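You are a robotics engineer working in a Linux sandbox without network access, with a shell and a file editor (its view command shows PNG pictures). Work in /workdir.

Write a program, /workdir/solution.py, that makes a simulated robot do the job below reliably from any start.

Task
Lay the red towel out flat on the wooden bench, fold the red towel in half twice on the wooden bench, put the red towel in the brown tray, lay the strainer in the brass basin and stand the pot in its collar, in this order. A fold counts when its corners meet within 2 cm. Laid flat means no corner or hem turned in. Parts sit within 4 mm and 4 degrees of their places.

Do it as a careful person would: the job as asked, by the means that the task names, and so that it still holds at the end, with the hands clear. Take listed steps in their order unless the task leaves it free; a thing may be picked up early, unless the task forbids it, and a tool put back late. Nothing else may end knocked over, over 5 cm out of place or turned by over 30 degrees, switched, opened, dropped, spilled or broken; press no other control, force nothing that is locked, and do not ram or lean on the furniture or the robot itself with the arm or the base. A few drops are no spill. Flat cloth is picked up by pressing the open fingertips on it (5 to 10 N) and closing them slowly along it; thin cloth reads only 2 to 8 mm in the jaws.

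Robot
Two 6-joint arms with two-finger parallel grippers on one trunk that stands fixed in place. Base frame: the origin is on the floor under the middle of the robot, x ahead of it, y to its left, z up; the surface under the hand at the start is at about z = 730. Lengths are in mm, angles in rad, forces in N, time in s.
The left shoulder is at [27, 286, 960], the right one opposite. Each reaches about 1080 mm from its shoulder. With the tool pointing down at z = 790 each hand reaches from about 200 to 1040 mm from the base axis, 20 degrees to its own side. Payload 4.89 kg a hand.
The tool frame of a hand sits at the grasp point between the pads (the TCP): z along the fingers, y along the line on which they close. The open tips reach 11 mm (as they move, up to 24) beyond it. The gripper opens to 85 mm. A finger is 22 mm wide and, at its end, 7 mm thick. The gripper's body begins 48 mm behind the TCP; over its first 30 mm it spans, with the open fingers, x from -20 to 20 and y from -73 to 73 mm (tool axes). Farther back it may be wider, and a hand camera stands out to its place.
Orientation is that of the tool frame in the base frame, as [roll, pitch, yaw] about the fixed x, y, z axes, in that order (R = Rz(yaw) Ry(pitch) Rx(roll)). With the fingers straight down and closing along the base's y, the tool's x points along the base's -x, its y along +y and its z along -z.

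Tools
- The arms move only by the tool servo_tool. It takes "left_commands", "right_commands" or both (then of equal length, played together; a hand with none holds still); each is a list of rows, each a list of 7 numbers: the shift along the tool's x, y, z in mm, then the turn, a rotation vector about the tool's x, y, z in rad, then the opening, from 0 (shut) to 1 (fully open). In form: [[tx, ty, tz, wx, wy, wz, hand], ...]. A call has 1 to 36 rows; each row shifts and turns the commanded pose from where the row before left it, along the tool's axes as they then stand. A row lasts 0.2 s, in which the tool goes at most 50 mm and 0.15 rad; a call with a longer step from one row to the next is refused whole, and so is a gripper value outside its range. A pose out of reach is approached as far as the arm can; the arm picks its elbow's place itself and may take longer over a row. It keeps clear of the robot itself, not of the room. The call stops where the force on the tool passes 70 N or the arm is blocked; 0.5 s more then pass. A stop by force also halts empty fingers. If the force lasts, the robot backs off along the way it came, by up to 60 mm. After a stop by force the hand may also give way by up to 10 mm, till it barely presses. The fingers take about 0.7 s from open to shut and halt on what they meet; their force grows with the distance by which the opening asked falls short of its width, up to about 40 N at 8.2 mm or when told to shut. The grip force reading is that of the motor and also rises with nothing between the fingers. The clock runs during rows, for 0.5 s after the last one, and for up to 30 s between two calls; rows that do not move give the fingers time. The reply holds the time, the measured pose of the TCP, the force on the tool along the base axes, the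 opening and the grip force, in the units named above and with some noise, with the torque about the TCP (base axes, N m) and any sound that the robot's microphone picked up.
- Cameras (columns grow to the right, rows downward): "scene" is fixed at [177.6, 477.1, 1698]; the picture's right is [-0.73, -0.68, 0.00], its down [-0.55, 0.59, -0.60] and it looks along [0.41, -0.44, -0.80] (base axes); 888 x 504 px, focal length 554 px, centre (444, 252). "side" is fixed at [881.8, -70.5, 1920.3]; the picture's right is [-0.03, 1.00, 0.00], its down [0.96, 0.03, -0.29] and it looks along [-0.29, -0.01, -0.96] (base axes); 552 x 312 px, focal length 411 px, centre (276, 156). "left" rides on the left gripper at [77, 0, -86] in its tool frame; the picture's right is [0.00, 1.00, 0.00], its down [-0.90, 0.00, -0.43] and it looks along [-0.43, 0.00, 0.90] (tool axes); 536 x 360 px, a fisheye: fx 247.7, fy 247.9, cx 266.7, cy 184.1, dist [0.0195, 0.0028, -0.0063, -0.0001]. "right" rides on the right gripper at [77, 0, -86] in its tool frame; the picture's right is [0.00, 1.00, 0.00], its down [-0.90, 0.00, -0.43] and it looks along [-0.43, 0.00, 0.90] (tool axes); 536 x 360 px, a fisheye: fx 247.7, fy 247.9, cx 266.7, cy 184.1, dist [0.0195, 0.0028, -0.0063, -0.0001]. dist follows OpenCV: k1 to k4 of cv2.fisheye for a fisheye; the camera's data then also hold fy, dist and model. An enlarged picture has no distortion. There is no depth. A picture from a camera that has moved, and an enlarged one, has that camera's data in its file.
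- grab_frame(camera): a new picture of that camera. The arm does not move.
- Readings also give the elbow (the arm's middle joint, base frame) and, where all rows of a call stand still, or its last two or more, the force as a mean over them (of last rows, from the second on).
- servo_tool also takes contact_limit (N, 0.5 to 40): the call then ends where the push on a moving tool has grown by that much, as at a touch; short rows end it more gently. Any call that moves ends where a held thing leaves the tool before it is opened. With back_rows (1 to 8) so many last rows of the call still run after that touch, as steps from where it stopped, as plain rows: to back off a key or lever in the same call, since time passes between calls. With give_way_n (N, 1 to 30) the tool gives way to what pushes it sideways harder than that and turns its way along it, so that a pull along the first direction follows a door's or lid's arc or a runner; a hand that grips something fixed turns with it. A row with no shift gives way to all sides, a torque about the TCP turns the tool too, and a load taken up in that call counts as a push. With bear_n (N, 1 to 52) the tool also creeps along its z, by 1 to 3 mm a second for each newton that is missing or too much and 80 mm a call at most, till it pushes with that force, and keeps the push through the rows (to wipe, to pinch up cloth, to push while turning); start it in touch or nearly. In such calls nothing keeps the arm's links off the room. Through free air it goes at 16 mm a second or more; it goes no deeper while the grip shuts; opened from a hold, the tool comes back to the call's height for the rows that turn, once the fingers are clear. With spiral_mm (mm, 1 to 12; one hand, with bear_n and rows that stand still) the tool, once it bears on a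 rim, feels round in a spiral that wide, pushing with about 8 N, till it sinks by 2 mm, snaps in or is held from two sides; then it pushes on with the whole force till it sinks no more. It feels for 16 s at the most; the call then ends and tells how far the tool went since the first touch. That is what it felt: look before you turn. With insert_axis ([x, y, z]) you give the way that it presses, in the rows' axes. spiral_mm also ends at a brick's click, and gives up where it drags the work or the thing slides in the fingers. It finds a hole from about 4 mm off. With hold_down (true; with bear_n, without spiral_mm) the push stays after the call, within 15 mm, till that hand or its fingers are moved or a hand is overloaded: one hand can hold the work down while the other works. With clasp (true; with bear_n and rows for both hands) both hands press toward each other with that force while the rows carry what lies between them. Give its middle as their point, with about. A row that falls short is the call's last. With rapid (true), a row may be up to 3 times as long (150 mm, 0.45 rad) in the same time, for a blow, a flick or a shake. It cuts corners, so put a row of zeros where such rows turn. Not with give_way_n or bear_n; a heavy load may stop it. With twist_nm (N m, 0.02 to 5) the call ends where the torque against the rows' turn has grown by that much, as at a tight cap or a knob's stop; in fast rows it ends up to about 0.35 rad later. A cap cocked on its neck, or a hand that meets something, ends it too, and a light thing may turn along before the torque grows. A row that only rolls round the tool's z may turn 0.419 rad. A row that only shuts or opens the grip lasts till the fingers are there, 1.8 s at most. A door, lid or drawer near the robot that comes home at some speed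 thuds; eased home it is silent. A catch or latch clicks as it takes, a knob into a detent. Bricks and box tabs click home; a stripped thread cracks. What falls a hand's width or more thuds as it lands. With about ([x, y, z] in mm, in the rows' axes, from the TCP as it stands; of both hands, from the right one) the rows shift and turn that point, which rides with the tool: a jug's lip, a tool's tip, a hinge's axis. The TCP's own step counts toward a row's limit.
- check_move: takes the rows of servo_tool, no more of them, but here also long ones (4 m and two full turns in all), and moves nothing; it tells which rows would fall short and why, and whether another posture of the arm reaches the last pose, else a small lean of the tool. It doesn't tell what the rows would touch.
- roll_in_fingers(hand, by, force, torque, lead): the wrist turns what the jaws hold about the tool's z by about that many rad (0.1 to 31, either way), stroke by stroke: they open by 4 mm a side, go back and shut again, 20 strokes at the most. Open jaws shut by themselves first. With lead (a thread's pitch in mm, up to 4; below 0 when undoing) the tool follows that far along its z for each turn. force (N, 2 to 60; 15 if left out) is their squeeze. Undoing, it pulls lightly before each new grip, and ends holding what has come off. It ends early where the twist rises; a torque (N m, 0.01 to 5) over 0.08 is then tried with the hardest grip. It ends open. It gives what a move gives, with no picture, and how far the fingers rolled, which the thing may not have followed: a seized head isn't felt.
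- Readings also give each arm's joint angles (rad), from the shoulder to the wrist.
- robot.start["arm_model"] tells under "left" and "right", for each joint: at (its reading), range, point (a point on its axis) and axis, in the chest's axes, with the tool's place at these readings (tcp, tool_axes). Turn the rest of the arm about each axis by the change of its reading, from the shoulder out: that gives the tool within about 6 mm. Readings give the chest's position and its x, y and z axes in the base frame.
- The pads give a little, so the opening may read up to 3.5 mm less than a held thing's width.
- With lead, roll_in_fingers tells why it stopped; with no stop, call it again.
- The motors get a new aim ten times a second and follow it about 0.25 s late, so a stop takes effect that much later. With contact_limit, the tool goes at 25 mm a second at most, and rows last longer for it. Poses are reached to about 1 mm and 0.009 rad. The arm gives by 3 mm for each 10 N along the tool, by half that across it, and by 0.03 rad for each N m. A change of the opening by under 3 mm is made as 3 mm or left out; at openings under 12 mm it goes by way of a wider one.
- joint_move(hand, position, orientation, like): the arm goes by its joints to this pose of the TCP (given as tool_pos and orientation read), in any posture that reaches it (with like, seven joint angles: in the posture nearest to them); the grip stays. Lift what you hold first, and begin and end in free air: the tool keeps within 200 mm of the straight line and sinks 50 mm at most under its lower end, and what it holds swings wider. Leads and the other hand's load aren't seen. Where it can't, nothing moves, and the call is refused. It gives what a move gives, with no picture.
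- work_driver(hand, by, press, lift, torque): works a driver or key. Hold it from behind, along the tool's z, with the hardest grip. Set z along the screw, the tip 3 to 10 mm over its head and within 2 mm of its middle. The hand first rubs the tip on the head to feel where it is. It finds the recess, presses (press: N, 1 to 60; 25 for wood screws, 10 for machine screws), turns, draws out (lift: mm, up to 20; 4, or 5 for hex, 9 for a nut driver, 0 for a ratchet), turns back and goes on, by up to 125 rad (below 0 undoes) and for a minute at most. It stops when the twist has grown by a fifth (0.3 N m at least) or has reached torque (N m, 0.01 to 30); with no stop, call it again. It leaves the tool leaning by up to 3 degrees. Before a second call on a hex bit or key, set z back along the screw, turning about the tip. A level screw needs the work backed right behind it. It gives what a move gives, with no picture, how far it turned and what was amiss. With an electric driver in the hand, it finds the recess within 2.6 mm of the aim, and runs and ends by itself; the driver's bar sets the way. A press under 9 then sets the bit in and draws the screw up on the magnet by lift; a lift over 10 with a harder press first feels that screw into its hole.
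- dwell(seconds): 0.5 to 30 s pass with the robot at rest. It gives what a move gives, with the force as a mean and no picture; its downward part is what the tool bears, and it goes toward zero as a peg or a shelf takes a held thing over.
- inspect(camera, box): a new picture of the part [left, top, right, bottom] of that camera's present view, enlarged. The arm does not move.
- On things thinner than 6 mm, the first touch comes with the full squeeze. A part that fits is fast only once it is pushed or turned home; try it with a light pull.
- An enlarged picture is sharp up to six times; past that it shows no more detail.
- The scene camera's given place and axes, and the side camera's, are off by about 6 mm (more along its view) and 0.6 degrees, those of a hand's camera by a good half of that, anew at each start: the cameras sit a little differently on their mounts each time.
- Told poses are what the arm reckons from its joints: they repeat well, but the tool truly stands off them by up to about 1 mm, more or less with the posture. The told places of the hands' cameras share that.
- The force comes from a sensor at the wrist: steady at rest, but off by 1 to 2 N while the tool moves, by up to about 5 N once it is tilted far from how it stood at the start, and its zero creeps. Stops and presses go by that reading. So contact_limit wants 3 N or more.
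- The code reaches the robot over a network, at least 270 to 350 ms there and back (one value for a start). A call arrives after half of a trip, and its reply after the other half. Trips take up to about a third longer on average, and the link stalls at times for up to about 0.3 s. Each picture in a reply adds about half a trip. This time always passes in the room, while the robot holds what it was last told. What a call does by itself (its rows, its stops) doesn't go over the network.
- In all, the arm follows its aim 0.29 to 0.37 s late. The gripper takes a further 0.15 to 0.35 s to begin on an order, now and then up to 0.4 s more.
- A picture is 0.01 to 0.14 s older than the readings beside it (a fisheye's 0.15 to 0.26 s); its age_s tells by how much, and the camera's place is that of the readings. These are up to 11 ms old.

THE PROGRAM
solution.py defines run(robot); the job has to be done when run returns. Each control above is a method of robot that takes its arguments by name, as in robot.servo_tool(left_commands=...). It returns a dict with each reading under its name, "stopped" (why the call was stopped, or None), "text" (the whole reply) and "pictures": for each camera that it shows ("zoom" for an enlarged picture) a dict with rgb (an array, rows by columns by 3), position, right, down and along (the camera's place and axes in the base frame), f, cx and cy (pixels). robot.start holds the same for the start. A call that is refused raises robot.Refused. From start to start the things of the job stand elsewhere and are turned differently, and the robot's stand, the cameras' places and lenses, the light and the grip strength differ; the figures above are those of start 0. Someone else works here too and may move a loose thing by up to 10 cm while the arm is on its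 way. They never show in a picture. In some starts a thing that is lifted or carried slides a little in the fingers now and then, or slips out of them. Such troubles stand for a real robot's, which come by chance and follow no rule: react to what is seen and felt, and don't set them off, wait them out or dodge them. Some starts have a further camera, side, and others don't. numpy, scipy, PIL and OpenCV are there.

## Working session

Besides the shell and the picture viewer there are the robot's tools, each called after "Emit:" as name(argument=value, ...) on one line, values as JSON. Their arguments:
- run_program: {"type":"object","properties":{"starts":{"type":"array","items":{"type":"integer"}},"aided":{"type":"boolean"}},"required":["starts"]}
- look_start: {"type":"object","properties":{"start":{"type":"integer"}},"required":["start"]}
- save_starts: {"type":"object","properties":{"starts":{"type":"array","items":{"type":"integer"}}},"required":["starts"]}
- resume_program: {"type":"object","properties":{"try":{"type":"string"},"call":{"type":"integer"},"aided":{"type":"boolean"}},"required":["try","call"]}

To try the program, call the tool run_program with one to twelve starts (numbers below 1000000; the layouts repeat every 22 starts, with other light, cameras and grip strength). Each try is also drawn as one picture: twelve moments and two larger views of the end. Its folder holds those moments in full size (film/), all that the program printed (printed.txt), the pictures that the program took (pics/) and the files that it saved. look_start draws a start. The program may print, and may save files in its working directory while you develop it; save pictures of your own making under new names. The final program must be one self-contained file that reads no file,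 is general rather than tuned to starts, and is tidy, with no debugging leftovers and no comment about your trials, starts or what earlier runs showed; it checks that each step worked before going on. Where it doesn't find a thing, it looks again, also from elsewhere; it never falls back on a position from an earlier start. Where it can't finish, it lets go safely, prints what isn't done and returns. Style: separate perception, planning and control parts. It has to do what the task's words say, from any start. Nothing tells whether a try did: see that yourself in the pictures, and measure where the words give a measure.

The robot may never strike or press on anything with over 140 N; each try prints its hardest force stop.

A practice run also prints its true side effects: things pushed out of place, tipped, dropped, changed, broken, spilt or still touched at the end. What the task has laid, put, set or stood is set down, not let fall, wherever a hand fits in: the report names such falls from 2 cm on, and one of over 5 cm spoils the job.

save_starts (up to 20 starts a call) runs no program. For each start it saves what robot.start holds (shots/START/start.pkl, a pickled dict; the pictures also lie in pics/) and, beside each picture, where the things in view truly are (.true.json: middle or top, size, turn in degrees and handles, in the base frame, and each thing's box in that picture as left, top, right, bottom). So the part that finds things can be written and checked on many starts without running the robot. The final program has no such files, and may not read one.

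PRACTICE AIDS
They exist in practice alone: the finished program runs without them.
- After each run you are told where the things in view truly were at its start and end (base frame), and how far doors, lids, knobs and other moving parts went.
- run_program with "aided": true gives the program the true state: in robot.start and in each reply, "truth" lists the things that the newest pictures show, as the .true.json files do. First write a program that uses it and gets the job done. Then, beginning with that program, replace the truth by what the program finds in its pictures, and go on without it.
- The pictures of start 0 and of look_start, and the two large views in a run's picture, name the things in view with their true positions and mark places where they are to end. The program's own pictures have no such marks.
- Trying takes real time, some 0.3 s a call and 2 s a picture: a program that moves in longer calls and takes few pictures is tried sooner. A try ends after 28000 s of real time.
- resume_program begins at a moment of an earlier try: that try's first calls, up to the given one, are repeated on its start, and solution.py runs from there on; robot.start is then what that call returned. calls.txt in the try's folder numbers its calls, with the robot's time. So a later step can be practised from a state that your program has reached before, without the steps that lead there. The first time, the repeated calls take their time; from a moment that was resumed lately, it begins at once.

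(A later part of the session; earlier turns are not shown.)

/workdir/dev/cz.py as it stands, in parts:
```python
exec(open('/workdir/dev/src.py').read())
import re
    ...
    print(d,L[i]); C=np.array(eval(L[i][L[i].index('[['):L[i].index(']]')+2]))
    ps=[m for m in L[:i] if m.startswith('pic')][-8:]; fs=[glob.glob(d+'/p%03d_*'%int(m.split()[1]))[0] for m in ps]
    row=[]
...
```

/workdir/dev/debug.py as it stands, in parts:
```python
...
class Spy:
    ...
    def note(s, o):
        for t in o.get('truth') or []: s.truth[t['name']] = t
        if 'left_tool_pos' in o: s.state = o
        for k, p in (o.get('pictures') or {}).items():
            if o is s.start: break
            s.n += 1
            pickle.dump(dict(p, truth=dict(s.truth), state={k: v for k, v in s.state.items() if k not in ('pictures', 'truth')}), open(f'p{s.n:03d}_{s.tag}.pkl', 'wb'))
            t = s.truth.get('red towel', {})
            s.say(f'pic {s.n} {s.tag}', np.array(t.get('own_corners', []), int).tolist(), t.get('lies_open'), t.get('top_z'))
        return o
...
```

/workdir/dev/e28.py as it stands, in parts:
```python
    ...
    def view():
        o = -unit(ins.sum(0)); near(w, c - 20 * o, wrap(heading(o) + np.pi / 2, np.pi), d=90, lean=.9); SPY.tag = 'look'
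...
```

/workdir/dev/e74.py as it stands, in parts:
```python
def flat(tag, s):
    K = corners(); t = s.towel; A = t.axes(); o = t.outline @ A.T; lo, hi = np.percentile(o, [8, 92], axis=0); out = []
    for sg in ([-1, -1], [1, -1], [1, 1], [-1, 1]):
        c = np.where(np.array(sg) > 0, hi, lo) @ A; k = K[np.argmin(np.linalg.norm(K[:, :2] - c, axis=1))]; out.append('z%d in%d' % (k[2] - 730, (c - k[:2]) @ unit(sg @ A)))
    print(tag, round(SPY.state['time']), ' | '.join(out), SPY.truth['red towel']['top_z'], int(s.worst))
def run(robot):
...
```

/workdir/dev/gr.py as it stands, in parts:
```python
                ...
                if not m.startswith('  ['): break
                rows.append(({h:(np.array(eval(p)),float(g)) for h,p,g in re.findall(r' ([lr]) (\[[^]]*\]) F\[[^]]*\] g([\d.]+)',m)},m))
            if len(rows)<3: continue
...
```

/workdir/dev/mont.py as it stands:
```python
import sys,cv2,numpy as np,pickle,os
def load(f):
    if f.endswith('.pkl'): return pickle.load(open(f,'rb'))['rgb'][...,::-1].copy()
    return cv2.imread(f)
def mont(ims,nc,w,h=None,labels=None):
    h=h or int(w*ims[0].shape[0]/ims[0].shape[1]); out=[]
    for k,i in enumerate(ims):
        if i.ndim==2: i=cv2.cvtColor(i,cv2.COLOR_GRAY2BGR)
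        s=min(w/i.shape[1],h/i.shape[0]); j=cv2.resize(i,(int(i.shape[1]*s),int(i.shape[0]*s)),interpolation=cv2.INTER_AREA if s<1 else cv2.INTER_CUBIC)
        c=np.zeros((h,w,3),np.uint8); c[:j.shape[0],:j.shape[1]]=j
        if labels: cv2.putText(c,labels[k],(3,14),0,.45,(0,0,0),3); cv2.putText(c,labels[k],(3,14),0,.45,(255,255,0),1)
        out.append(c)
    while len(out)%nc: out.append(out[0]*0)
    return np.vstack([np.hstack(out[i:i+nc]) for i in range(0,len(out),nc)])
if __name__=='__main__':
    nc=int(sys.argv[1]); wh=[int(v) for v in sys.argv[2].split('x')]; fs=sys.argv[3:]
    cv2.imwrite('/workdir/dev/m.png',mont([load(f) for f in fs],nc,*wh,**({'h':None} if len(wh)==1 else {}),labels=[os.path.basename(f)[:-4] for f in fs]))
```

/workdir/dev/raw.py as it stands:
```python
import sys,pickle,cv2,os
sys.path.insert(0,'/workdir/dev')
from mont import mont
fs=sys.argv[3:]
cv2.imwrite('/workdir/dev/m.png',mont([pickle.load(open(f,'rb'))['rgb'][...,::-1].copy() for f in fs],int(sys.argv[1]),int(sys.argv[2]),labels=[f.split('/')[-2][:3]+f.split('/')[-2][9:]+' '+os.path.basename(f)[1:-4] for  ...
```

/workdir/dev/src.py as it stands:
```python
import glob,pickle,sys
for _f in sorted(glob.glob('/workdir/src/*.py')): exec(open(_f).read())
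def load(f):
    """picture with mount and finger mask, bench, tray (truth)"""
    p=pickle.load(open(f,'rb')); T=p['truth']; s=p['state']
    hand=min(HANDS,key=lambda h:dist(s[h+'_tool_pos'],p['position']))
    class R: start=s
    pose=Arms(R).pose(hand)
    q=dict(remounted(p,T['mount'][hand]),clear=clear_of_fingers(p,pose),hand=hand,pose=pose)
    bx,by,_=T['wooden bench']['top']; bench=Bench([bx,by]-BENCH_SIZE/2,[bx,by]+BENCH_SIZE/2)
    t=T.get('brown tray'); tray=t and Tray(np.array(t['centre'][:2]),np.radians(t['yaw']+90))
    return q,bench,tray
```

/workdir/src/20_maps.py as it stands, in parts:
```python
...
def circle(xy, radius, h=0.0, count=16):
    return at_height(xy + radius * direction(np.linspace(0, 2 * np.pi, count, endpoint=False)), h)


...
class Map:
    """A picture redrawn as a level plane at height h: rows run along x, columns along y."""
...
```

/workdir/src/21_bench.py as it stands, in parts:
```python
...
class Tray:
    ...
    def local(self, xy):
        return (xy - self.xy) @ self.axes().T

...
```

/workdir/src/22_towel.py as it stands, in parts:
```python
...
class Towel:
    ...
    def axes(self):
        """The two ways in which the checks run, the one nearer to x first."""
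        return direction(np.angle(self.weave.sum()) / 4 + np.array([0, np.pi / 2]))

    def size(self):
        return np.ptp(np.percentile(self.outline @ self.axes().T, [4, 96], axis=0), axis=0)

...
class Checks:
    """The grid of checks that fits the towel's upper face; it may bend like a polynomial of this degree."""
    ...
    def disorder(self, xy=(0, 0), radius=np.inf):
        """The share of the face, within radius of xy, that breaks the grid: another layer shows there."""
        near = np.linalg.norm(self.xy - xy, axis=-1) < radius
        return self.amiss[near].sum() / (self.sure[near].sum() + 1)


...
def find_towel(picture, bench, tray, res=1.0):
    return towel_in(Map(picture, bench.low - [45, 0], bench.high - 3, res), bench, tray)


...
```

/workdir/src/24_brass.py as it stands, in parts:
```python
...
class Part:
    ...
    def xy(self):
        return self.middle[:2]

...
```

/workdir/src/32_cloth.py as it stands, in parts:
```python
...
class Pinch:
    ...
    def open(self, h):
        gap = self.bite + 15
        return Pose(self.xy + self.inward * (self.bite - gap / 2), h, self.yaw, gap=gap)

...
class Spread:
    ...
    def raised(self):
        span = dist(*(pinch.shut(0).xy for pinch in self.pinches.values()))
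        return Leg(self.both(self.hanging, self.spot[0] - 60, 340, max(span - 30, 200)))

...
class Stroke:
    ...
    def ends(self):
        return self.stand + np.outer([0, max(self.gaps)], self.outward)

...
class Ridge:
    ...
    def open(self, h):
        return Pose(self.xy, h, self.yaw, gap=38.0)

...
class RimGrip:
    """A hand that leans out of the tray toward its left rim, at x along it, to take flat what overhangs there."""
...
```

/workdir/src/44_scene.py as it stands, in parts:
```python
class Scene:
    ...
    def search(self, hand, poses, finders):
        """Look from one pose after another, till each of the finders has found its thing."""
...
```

```bash
cd /workdir; ls runs/120_start163/*.pkl | xargs -n1 basename | tr '\n' ' '; python3 dev/raw.py 4 440 $(ls runs/120_start163/*.pkl | sed -n '5p;8,14p'); tail -12 runs/120_start163/log.txt | cut -c1-150;  grep -A9 "== stow" runs/120_start163/log.txt | cut -c1-200
```

```text
p001_look.pkl p002_spread.pkl p003_spread.pkl p004_stroke.pkl p005_stroke.pkl p006_find_tray.pkl p007_find_tray.pkl p008_strip.pkl p009_fold_again.pkl p010_z.pkl p011_z.pkl p012_z.pkl p013_find_tray.pkl     w.stow(t); t = w.look(); say('stowed'); scn('end', corners()[IDX[0], :2], 100)
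    ~~~~~~^^^
  File "solution.py", line 1883, in g
    try: return f(self, *a, **k)
                ~^^^^^^^^^^^^^^^
  File "solution.py", line 1563, in stow
    self.check_grip('right')
    ~~~~~~~~~~~~~~~^^^^^^^^^
  File "solution.py", line 1451, in check_grip
    raise Trouble('the cloth was not caught')
<run_path>.Trouble: the cloth was not caught

== stow
== find_tray
  [369] t=500.9 r [524.0, -509.9, 305.3] F[-0.7, -0.4, -0.3] g85.3 
pic 13 find_tray [[339, 15, 733], [342, 22, 741], [344, 27, 741], [338, 14, 731]] 0.26 749.0
  [376] t=507.6 l [520.1, 509.9, 260.3] F[0.0, -0.2, -0.2] g84.0 r [397.3, -179.8, 133.3] F[0.0, -0.3, -1.0] g48.9 
  [380] t=509.8 r [398.8, -180.6, 23.7] F[-0.9, 0.3, 8.3] g49.1 
  [395] t=513.1 r [399.3, -157.0, 31.5] F[0.4, -0.3, -0.3] g5.7 
  [438] t=521.3 l [454.7, -210.1, 25.0] F[-0.4, 1.8, 3.6] g0.0 r [450.6, -375.9, 57.2] F[0.4, -2.2, -2.6] g5.2 
  [466] t=529.5 l [454.2, -221.1, 24.9] F[-0.9, 0.7, 3.0] g0.0 r [449.7, -400.0, 47.4] F[-0.2, -1.9, -2.0] g24.4 
  [474] t=532.0 l [454.4, -220.2, 80.7] F[-0.4, 1.5, 1.6] g0.0 r [449.9, -405.7, 43.5] F[0.1, -1.5, -1.9] g0.0 
```

View /workdir/dev/m.png

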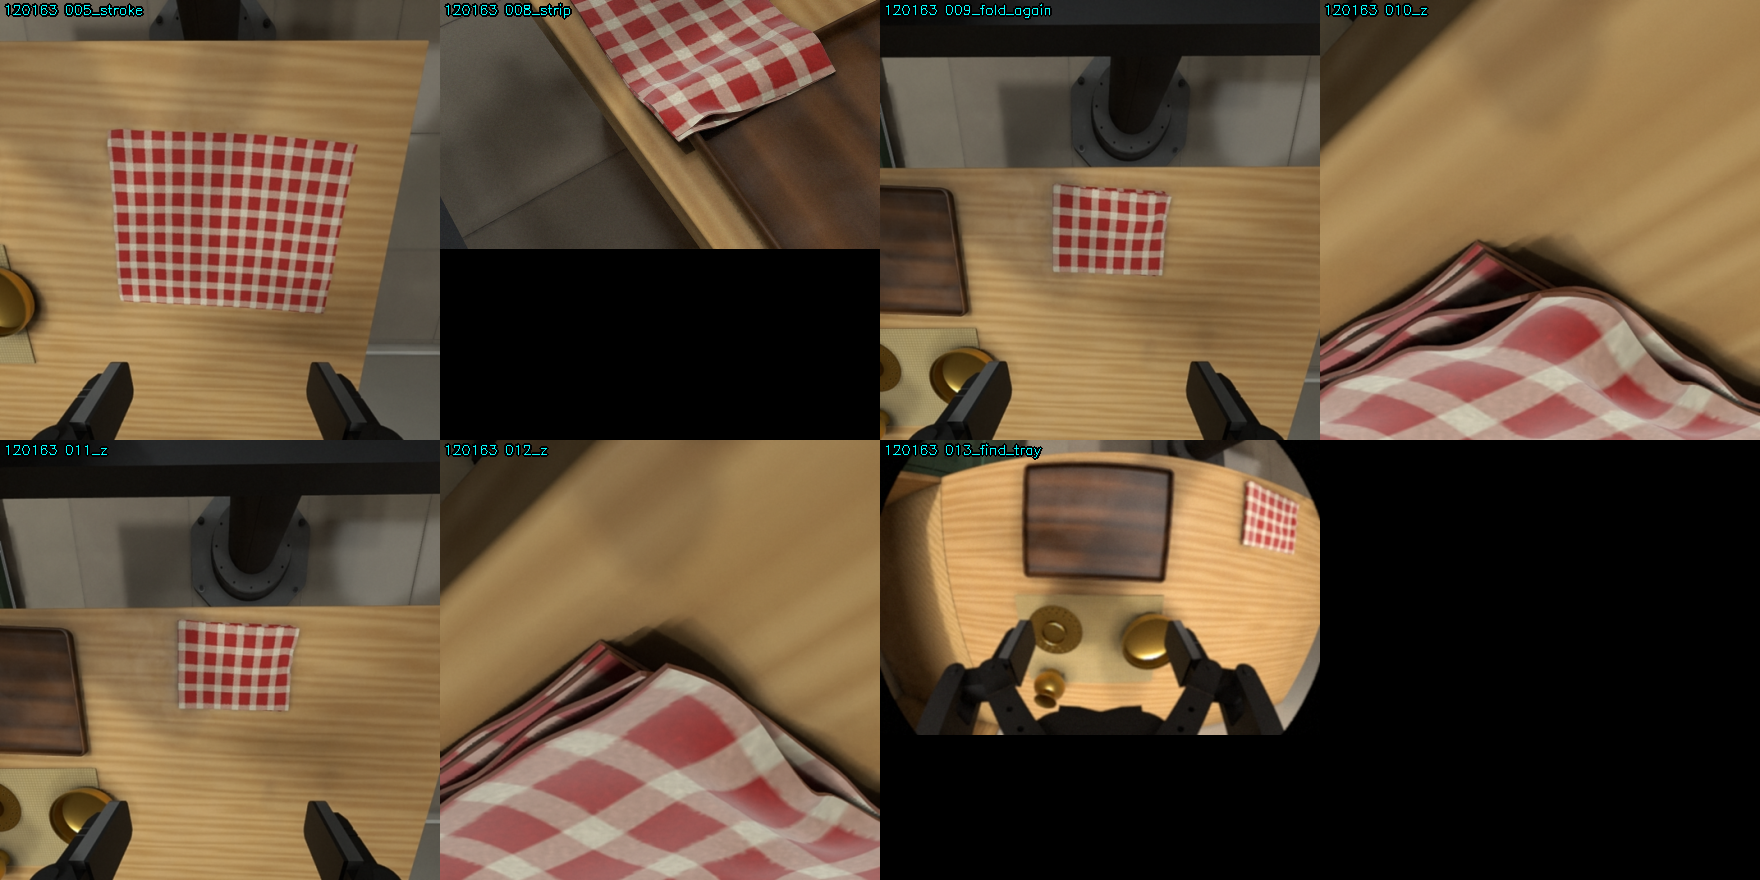

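```bash
cd /workdir && ls runs/120_start163/film; python3 - <<'EOF'
import cv2,glob,numpy as np
F=sorted(glob.glob('/workdir/runs/120_start163/film/*'))
im=cv2.imread('/workdir/runs/120_start163/film.png'); print(im.shape); h=im.shape[0]
cv2.imwrite('/workdir/dev/m.png',im[int(h*.4):])
EOF
for s in 220 222 227 236 240; do grep -A11 "== stow" runs/119_start$s/log.txt | grep " r \[" | sed -n '4,8p' | grep -o "g[0-9.]* *$" | tr '\n' ' '; echo; done; grep -A6 "== fold_again" runs/119_start238/log.txt runs/119_start223/log.txt -h | cut -c1-250
```

```text
00_261s.png
01_263s.png
02_292s.png
03_309s.png
04_327s.png
05_345s.png
06_393s.png
07_416s.png
08_440s.png
09_467s.png
10_521s.png
11_532s.png
(1000, 1280, 3)
g3.2  g3.2  g12.5  g3.5  g3.5  
g3.6  g2.8  g30.4  g3.6  g3.2  
g3.1  g2.9  g30.0  g3.1  g3.1  
g3.2  g3.2  g12.5  g2.4  g2.4  
g3.1  g3.1  g23.5  g2.7  g2.7  
== fold_again
  [938] t=485.4 l [519.8, 509.8, 261.0] F[0.3, 0.6, 0.2] g84.8 r [296.7, -407.0, 40.7] F[0.7, -1.2, -0.2] g1.2 
  [955] t=490.0 r [321.2, -182.4, 183.0] F[-0.2, -0.2, 0.0] g0.0 stopped in row 18 (right hand): the held thing left the tool; the commanded pose is now the measured one
!! fold_again stopped in row 18 (right hand): the held thing left the tool; the commanded pose is now the measured one
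== recover
  [960] t=496.3 r [320.9, -173.2, 253.6] F[0.0, 0.1, -0.6] g24.0 
Traceback (most recent call last):
--
== fold_again
  [616] t=304.8 l [520.2, 510.1, 260.8] F[-0.2, 0.7, -0.3] g85.2 r [335.4, -406.1, 41.6] F[-1.4, 1.2, -0.2] g10.0 
  [644] t=312.8 r [351.2, -2.8, 36.1] F[0.8, -0.3, 0.5] g2.9 
  [649] t=314.7 r [353.1, 53.6, 85.6] F[0.0, -1.2, 0.0] g24.4 
  [653] t=319.3 l [434.9, -111.4, 403.9] F[0.4, 0.6, 0.2] g85.2 r [545.5, -675.1, 292.8] F[-0.4, 0.0, -0.3] g85.2 
pic 42 fold_again [[307, 0, 731], [321, -209, 732], [343, 8, 734], [311, -10, 733]] 0.3 763.0
-- is_folded (2, False, array([259., 236.]), np.float64(0.306), np.float64(0.167))
```

View /workdir/dev/m.png

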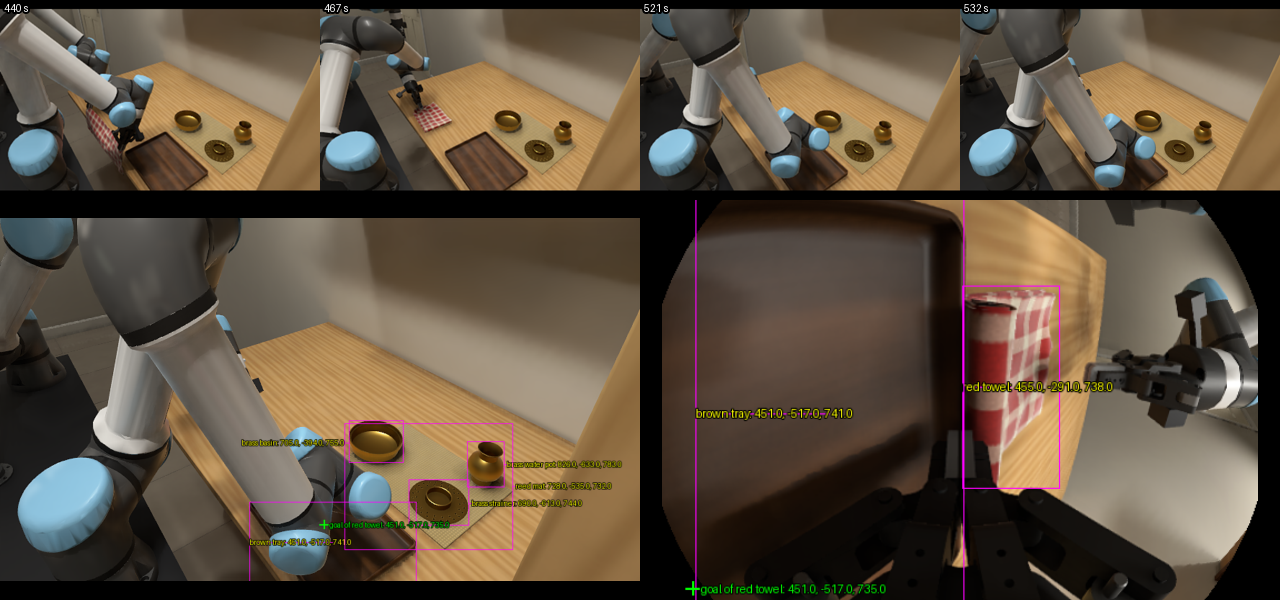

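```bash
cd /workdir && cat > dev/f2.py <<'EOF'
exec(open('/workdir/dev/src.py').read())
import re
ims=[]
for d in sys.argv[1:]:
    L=open(d+'/log.txt').read().split('\n')
    for i,l in enumerate(L):
        if l=='== fold_again':
            m=[m for m in L[:i] if m.startswith('pic')][-1]; f=glob.glob(d+'/p%03d_*'%int(m.split()[1]))[0]
            q,b,tr=load(f); K=np.array(q['truth']['red towel']['own_corners']); K=K[np.argsort(K[:,1])[:2]]; K=K[np.argsort(-K[:,2])]
            t=find_towel(q,b,tr); across,along=t.axes(); held=RimGrip(tr,-79).held; r=t.view.raised(t.ends(held.xy+20*across,along)[0],22)
            g=[re.findall(r' g([\d.]+)',x)[-1:] for x in L[i+1:i+3]]; pos=re.findall(r'\[([-\d., ]+)\] F',L[i+1])
            print(d[5:],'end %.0f'%tr.local(r)[1],[(*tr.local(k[:2]).round().astype(int).tolist(),int(k[2]-730)) for k in K],g,pos and tr.local(np.array(eval(pos[-1])[:2])).round(),next((x[13:70] for x in L[i:i+9] if x.startswith('-- is_f')),''))
            v=Map(q,tr.xy+[-170,60],tr.xy+[50,220],0.6,22); im=v.rgb.copy(); cv2.putText(im,d[-3:],(5,20),0,.6,(0,255,255),2); cv2.circle(im,tuple(int(x) for x in ((held.xy-v.low)/.6)[::-1]),4,(0,255,0),-1); ims.append(cv2.resize(im,(266,366)))
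while len(ims)%6: ims.append(0*ims[0])
cv2.imwrite('/workdir/dev/m.png',np.vstack([np.hstack(ims[k:k+6]) for k in range(0,len(ims),6)])[...,::-1])
EOF
python3 dev/f2.py runs/114_* runs/119_*
```

```text
114_start198 end 115 [(-125, 118, 27), (-127, 114, 24)] [['2.6'], ['2.6']] [-80. 111.] (2, np.False_, array([151., 211.]), np.float64(0.258), np
114_start200 end 120 [(-129, 126, 26), (-123, 135, 15)] [['2.5'], ['2.5']] [-81. 114.] (2, np.True_, array([154., 218.]), np.float64(0.271), np.
114_start205 end 113 [(-128, 115, 22), (-127, 121, 17)] [['2.5'], ['2.5']] [-81. 113.] (2, np.True_, array([163., 215.]), np.float64(0.273), np.
114_start216 end 109 [(-128, 106, 27), (-123, 111, 16)] [['2.0'], ['2.0']] [-79. 112.] (2, np.True_, array([161., 214.]), np.float64(0.272), np.
114_start217 end 114 [(-123, 121, 22), (-127, 113, 18)] [['2.4'], ['2.4']] [-80. 113.] (2, np.True_, array([157., 212.]), np.float64(0.271), np.
119_start220 end 121 [(-125, 131, 25), (-127, 117, 18)] [['2.5'], ['2.0']] [-82. 113.] (2, np.True_, array([149., 209.]), np.float64(0.257), np.
119_start222 end 115 [(-129, 128, 33), (-132, 122, 15)] [['2.4'], ['2.4']] [-81. 113.] (2, np.True_, array([153., 210.]), np.float64(0.26), np.f
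119_start223 end 112 [(-126, 107, 26), (-126, 108, 19)] [['10.0'], ['2.9']] [-78. 113.] (2, False, array([259., 236.]), np.float64(0.306), np.flo
119_start225 end 116 [(-125, 122, 25), (-124, 124, 19)] [['46.5'], []] [-52. 115.] 
119_start227 end 117 [(-123, 124, 24), (-128, 116, 17)] [['2.4'], ['2.4']] [-82. 113.] (2, np.False_, array([160., 213.]), np.float64(0.263), np
119_start227 end 114 [(-125, 121, 24), (-126, 115, 17)] [['2.4'], ['2.4']] [-81. 111.] (2, np.True_, array([152., 210.]), np.float64(0.264), np.
119_start236 end 113 [(-122, 126, 35), (-128, 120, 19)] [['36.0'], ['2.4']] [-80. 116.] (2, np.True_, array([154., 212.]), np.float64(0.269), np.
119_start238 end 115 [(-124, 109, 30), (-126, 111, 30)] [['1.2'], ['0.0']] [-81. 114.] 
119_start240 end 113 [(-126, 125, 23), (-130, 119, 18)] [['2.4'], ['2.4']] [-81. 110.] (2, np.True_, array([153., 213.]), np.float64(0.267), np.
```

View /workdir/dev/m.png

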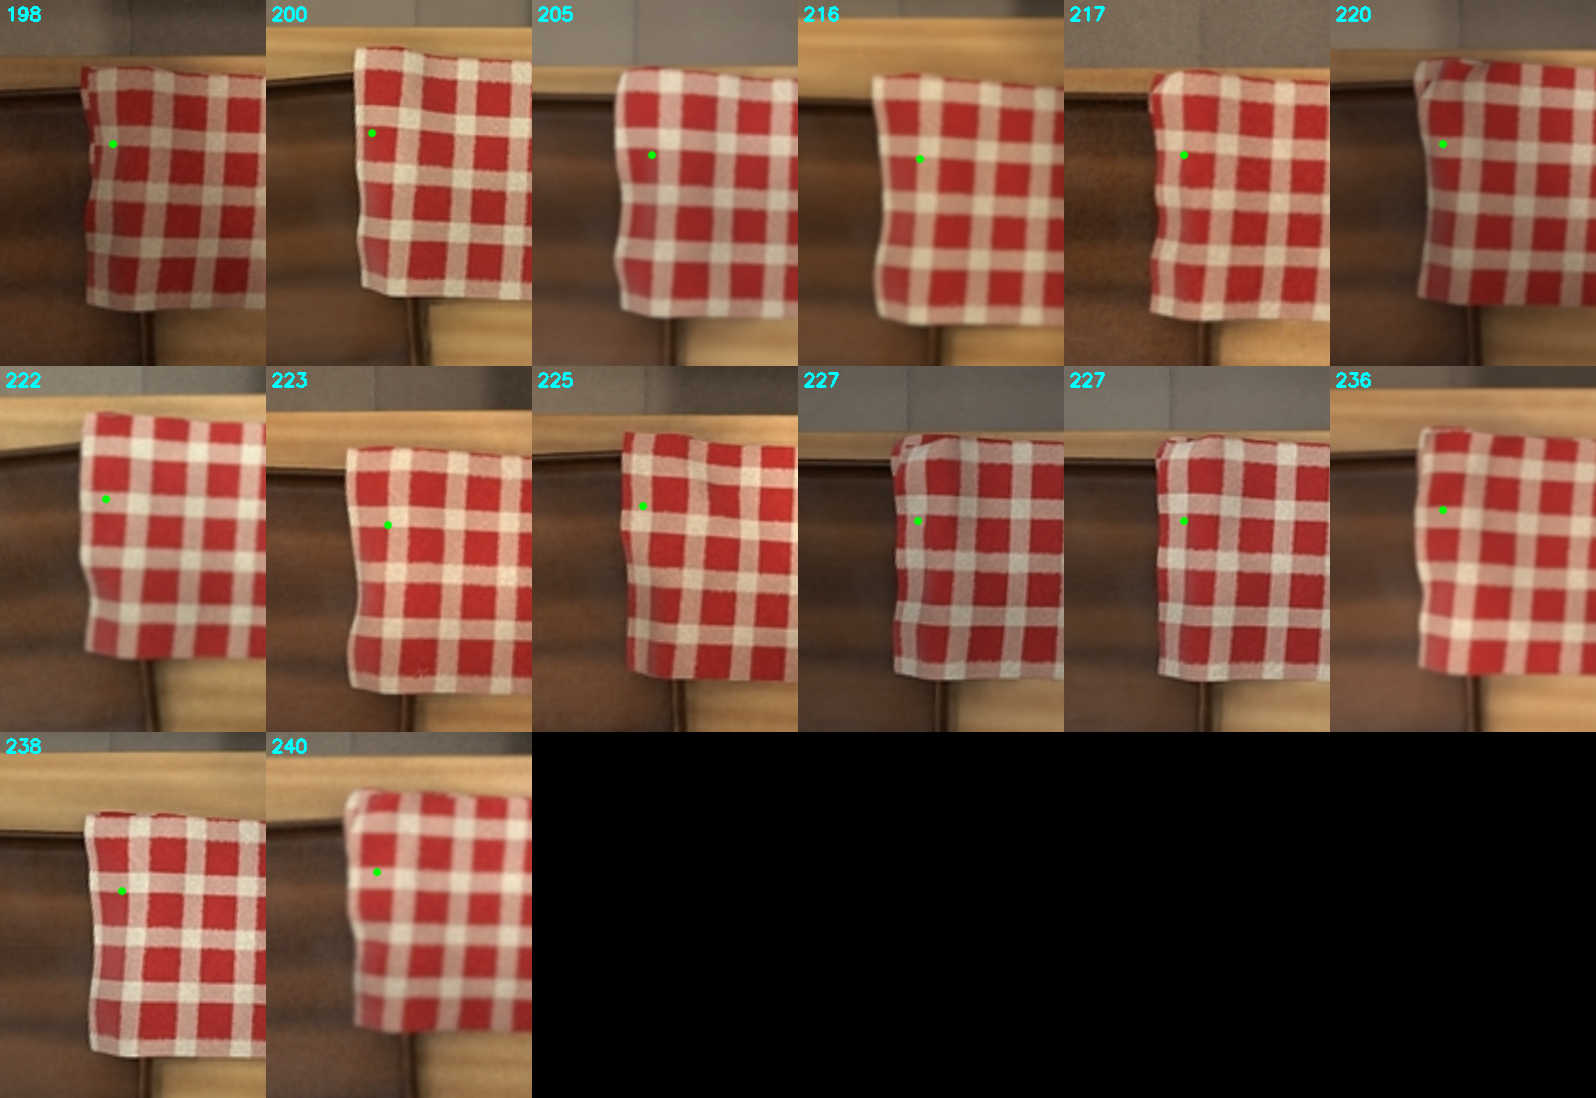

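```bash
cd /workdir && python3 dev/raw.py 4 400 runs/119_start234/p089* runs/119_start234/p090* runs/119_start234/p091* runs/119_start222/p069* runs/119_start222/p070* runs/119_start222/p071*  runs/119_start222/p072* runs/119_start222/p080*; grep -A14 "set_into stopped" runs/119_start222/log.txt | cut -c1-200; grep -B6 "!! set_into" runs/119_start222/log.txt | cut -c1-200; grep "fit pot" runs/119_start222/log.txt | sed -n '4,18p' | cut -c1-170
```

```text
!! set_into stopped in row 11 (right hand): the held thing left the tool; the commanded pose is now the measured one
!! try_to_stack stopped in row 11 (right hand): the held thing left the tool; the commanded pose is now the measured one
  [1117] t=582.3 r [657.8, -465.1, 171.8] F[-0.3, 0.2, -0.3] g79.9 
  [1118] t=583.9 r [657.3, -465.0, 215.8] F[-0.7, 0.6, -0.7] g79.9 
== try_to_stack
== find_parts
  [1119] t=585.5 r [714.0, -525.6, 305.7] F[-0.8, 0.6, -0.2] g85.3 
pic 69 find_parts [[335, -482, 743], [332, -489, 743], [332, -487, 755], [333, -484, 742]] 0.26 755.0
  [1122] t=589.3 r [755.9, -609.6, 305.1] F[-0.7, 0.5, -0.5] g85.3 
pic 70 find_parts [[335, -482, 743], [332, -489, 743], [332, -487, 755], [333, -484, 742]] 0.26 755.0
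  [1125] t=593.0 r [634.4, -395.9, 304.4] F[-0.9, -0.6, -0.4] g85.3 
pic 71 find_parts [[335, -482, 743], [332, -489, 743], [332, -487, 755], [333, -484, 742]] 0.26 755.0
  [1128] t=596.7 r [765.3, -380.2, 306.6] F[-0.9, 0.5, -0.5] g85.3 
pic 72 find_parts [[335, -482, 743], [332, -489, 743], [332, -487, 755], [333, -484, 742]] 0.26 755.0
!! find_parts not in sight: the pot
  [1109] t=572.4 r [812.0, -636.1, 97.1] F[-1.3, -0.5, -0.4] g53.6 
== set_into
  [1110] t=574.1 r [811.6, -636.5, 176.1] F[-0.5, 0.3, -3.2] g53.2 
pic 68 set_into [[335, -482, 743], [332, -489, 743], [332, -487, 755], [333, -484, 742]] 0.26 755.0
fit pot 1 [ 811.  -635.9  861.8] lean [-1.1  2. ] dfoot [-0.5  1.2 -0.8] share 0.98 ([-1.0, 0.1, -0.2], 1)
  [1114] t=577.6 r [657.5, -464.9, 174.0] F[-0.7, 0.2, -0.1] g0.0 stopped in row 11 (right hand): the held thing left the tool; the commanded pose is now the measured one
!! set_into stopped in row 11 (right hand): the held thing left the tool; the commanded pose is now the measured one
fit pot 2 [ 695.5 -409.1  790.7] lean [-7.2 -0.6] dfoot [-10.3  -9.6   9.1] share 0.13 ([3.5, 7.9, -16.3], 123)
fit pot 2 [ 693.9 -407.5  772.4] lean [78.7  4. ] dfoot [-2.9 -5.2 -6.6] share 0.02 ([1.9, 9.5, -34.6], 123)
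fit pot 2 [ 712.  -421.9  768.2] lean [65.1 21.4] dfoot [ 16.5 -30.1 -19. ] share 0.08 ([20.0, -4.9, -38.8], 123)
fit pot 2 [ 707.6 -418.6  772.9] lean [49.4 73.2] dfoot [ 12.6 -17.2   1.8] share 0.07 ([15.6, -1.6, -34.1], 123)
fit pot 2 [ 711.2 -422.1  774.7] lean [14.4 98.6] dfoot [ 18.3 -19.5  13.1] share 0.09 ([19.2, -5.1, -32.3], 123)
fit pot 2 [ 708.5 -413.1  772.9] lean [-50.7  64. ] dfoot [  1.3 -14.2  -3.7] share 0.03 ([16.5, 3.9, -34.1], 123)
fit pot 2 [ 701.2 -419.   775.8] lean [-78.5  44.4] dfoot [ -2.3 -17.6   6.3] share 0.04 ([9.2, -2.0, -31.2], 123)
fit pot 2 [ 710.3 -422.5  771.6] lean [-83.6   2.3] dfoot [  6.9 -21.3  -3.4] share 0.06 ([18.3, -5.5, -35.4], 123)
fit pot 2 [ 720.8 -421.4  766.8] lean [-101.3  -50.1] dfoot [ 19.6 -19.   15.9] share 0.08 ([28.8, -4.4, -40.2], 123)
fit pot 2 [ 716.7 -416.7  770.9] lean [-47.8 -77. ] dfoot [ 13.6 -19.4   1.7] share 0.05 ([24.7, 0.3, -36.1], 123)
fit pot 2 [ 710.6 -410.5  774.6] lean [-14.3 -75.8] dfoot [  2.1 -12.5  -5.8] share 0.07 ([18.6, 6.5, -32.4], 123)
fit pot 2 [ 700.3 -404.2  772.7] lean [ 45.5 -76.8] dfoot [ 3.  -7.3  2.4] share 0.05 ([8.3, 12.8, -34.3], 123)
fit pot 2 [ 704.1 -417.7  777.8] lean [ 70.3 -35.8] dfoot [  8.1 -17.1  -1.2] share 0.06 ([12.1, -0.7, -29.2], 123)
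fit pot 2 [ 694.1 -408.4  791.7] lean [-8.   0.5] dfoot [-12.3  -8.1  10.1] share 0.13 ([2.1, 8.6, -15.3], 123)
fit pot 2 [ 692.9 -407.6  772.7] lean [79.5  5.1] dfoot [-3.8 -4.6 -5.5] share 0.03 ([0.9, 9.4, -34.3], 123)
```

View /workdir/dev/m.png

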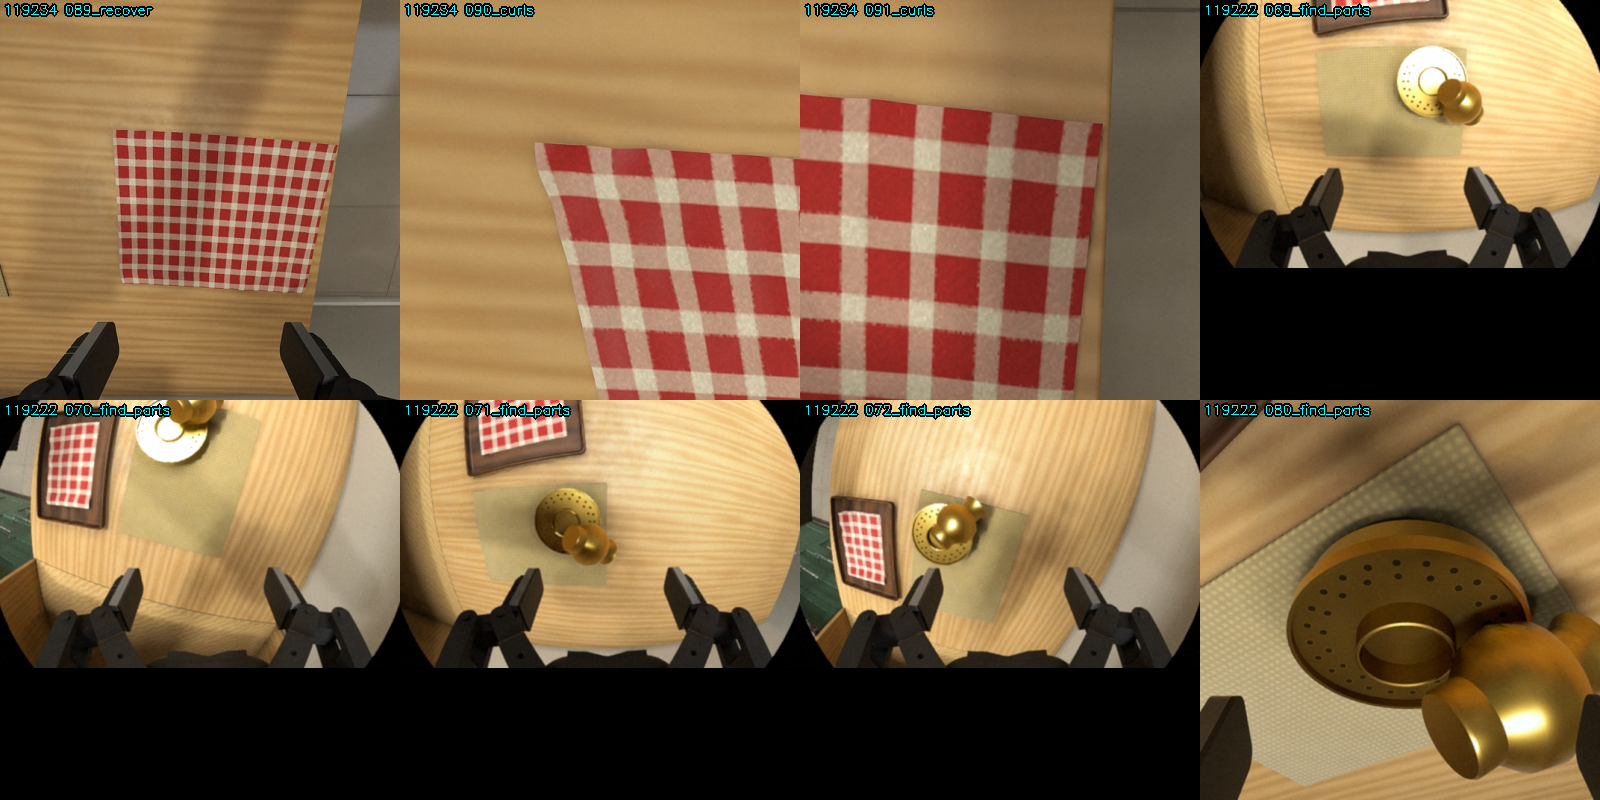

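```bash
cd /workdir && cat > dev/pk.py <<'EOF'
exec(open('/workdir/dev/src.py').read())
import re,os
ims=[]
for d in sys.argv[1:]:
    L=open(d+'/log.txt').read().split('\n')
    for i,l in enumerate(L):
        if l.startswith('-- is_folded (2'):
            m=[m for m in L[:i] if m.startswith('pic')][-1]; f=glob.glob(d+'/p%03d_*'%int(m.split()[1]))[0]
            if not re.search(os.environ.get('TAG','fold_again'),f): continue
            q,b,tr=load(f); t=find_towel(q,b,tr); c=Checks(t,1)
            v=Map(q,t.middle-[105,130],t.middle+[105,130],0.8,6); im=v.rgb.copy()
            if os.environ.get('A'):
              for p in c.xy[c.amiss]: cv2.circle(im,tuple(int(x) for x in ((p-v.low)/.8)[::-1]),1,(255,255,0),-1)
            for p in q['truth'].get('red towel',{}).get('own_corners',[]): cv2.circle(im,tuple(int(x) for x in ((p[:2]-v.low)/.8)[::-1]),2,(0,255,0),-1)
            cv2.putText(im,d[-3:]+' %s %.3f'%(t.size().round().astype(int),c.disorder()),(5,16),0,.55,(0,255,255),2); ims.append(cv2.resize(im,(325,262)))
while len(ims)%5: ims.append(0*ims[0])
cv2.imwrite('/workdir/dev/m.png',np.vstack([np.hstack(ims[k:k+5]) for k in range(0,len(ims),5)])[...,::-1])
EOF
python3 dev/pk.py runs/097_start1{87,90,95} runs/114_* runs/119_*
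```

```text
(no output)
```

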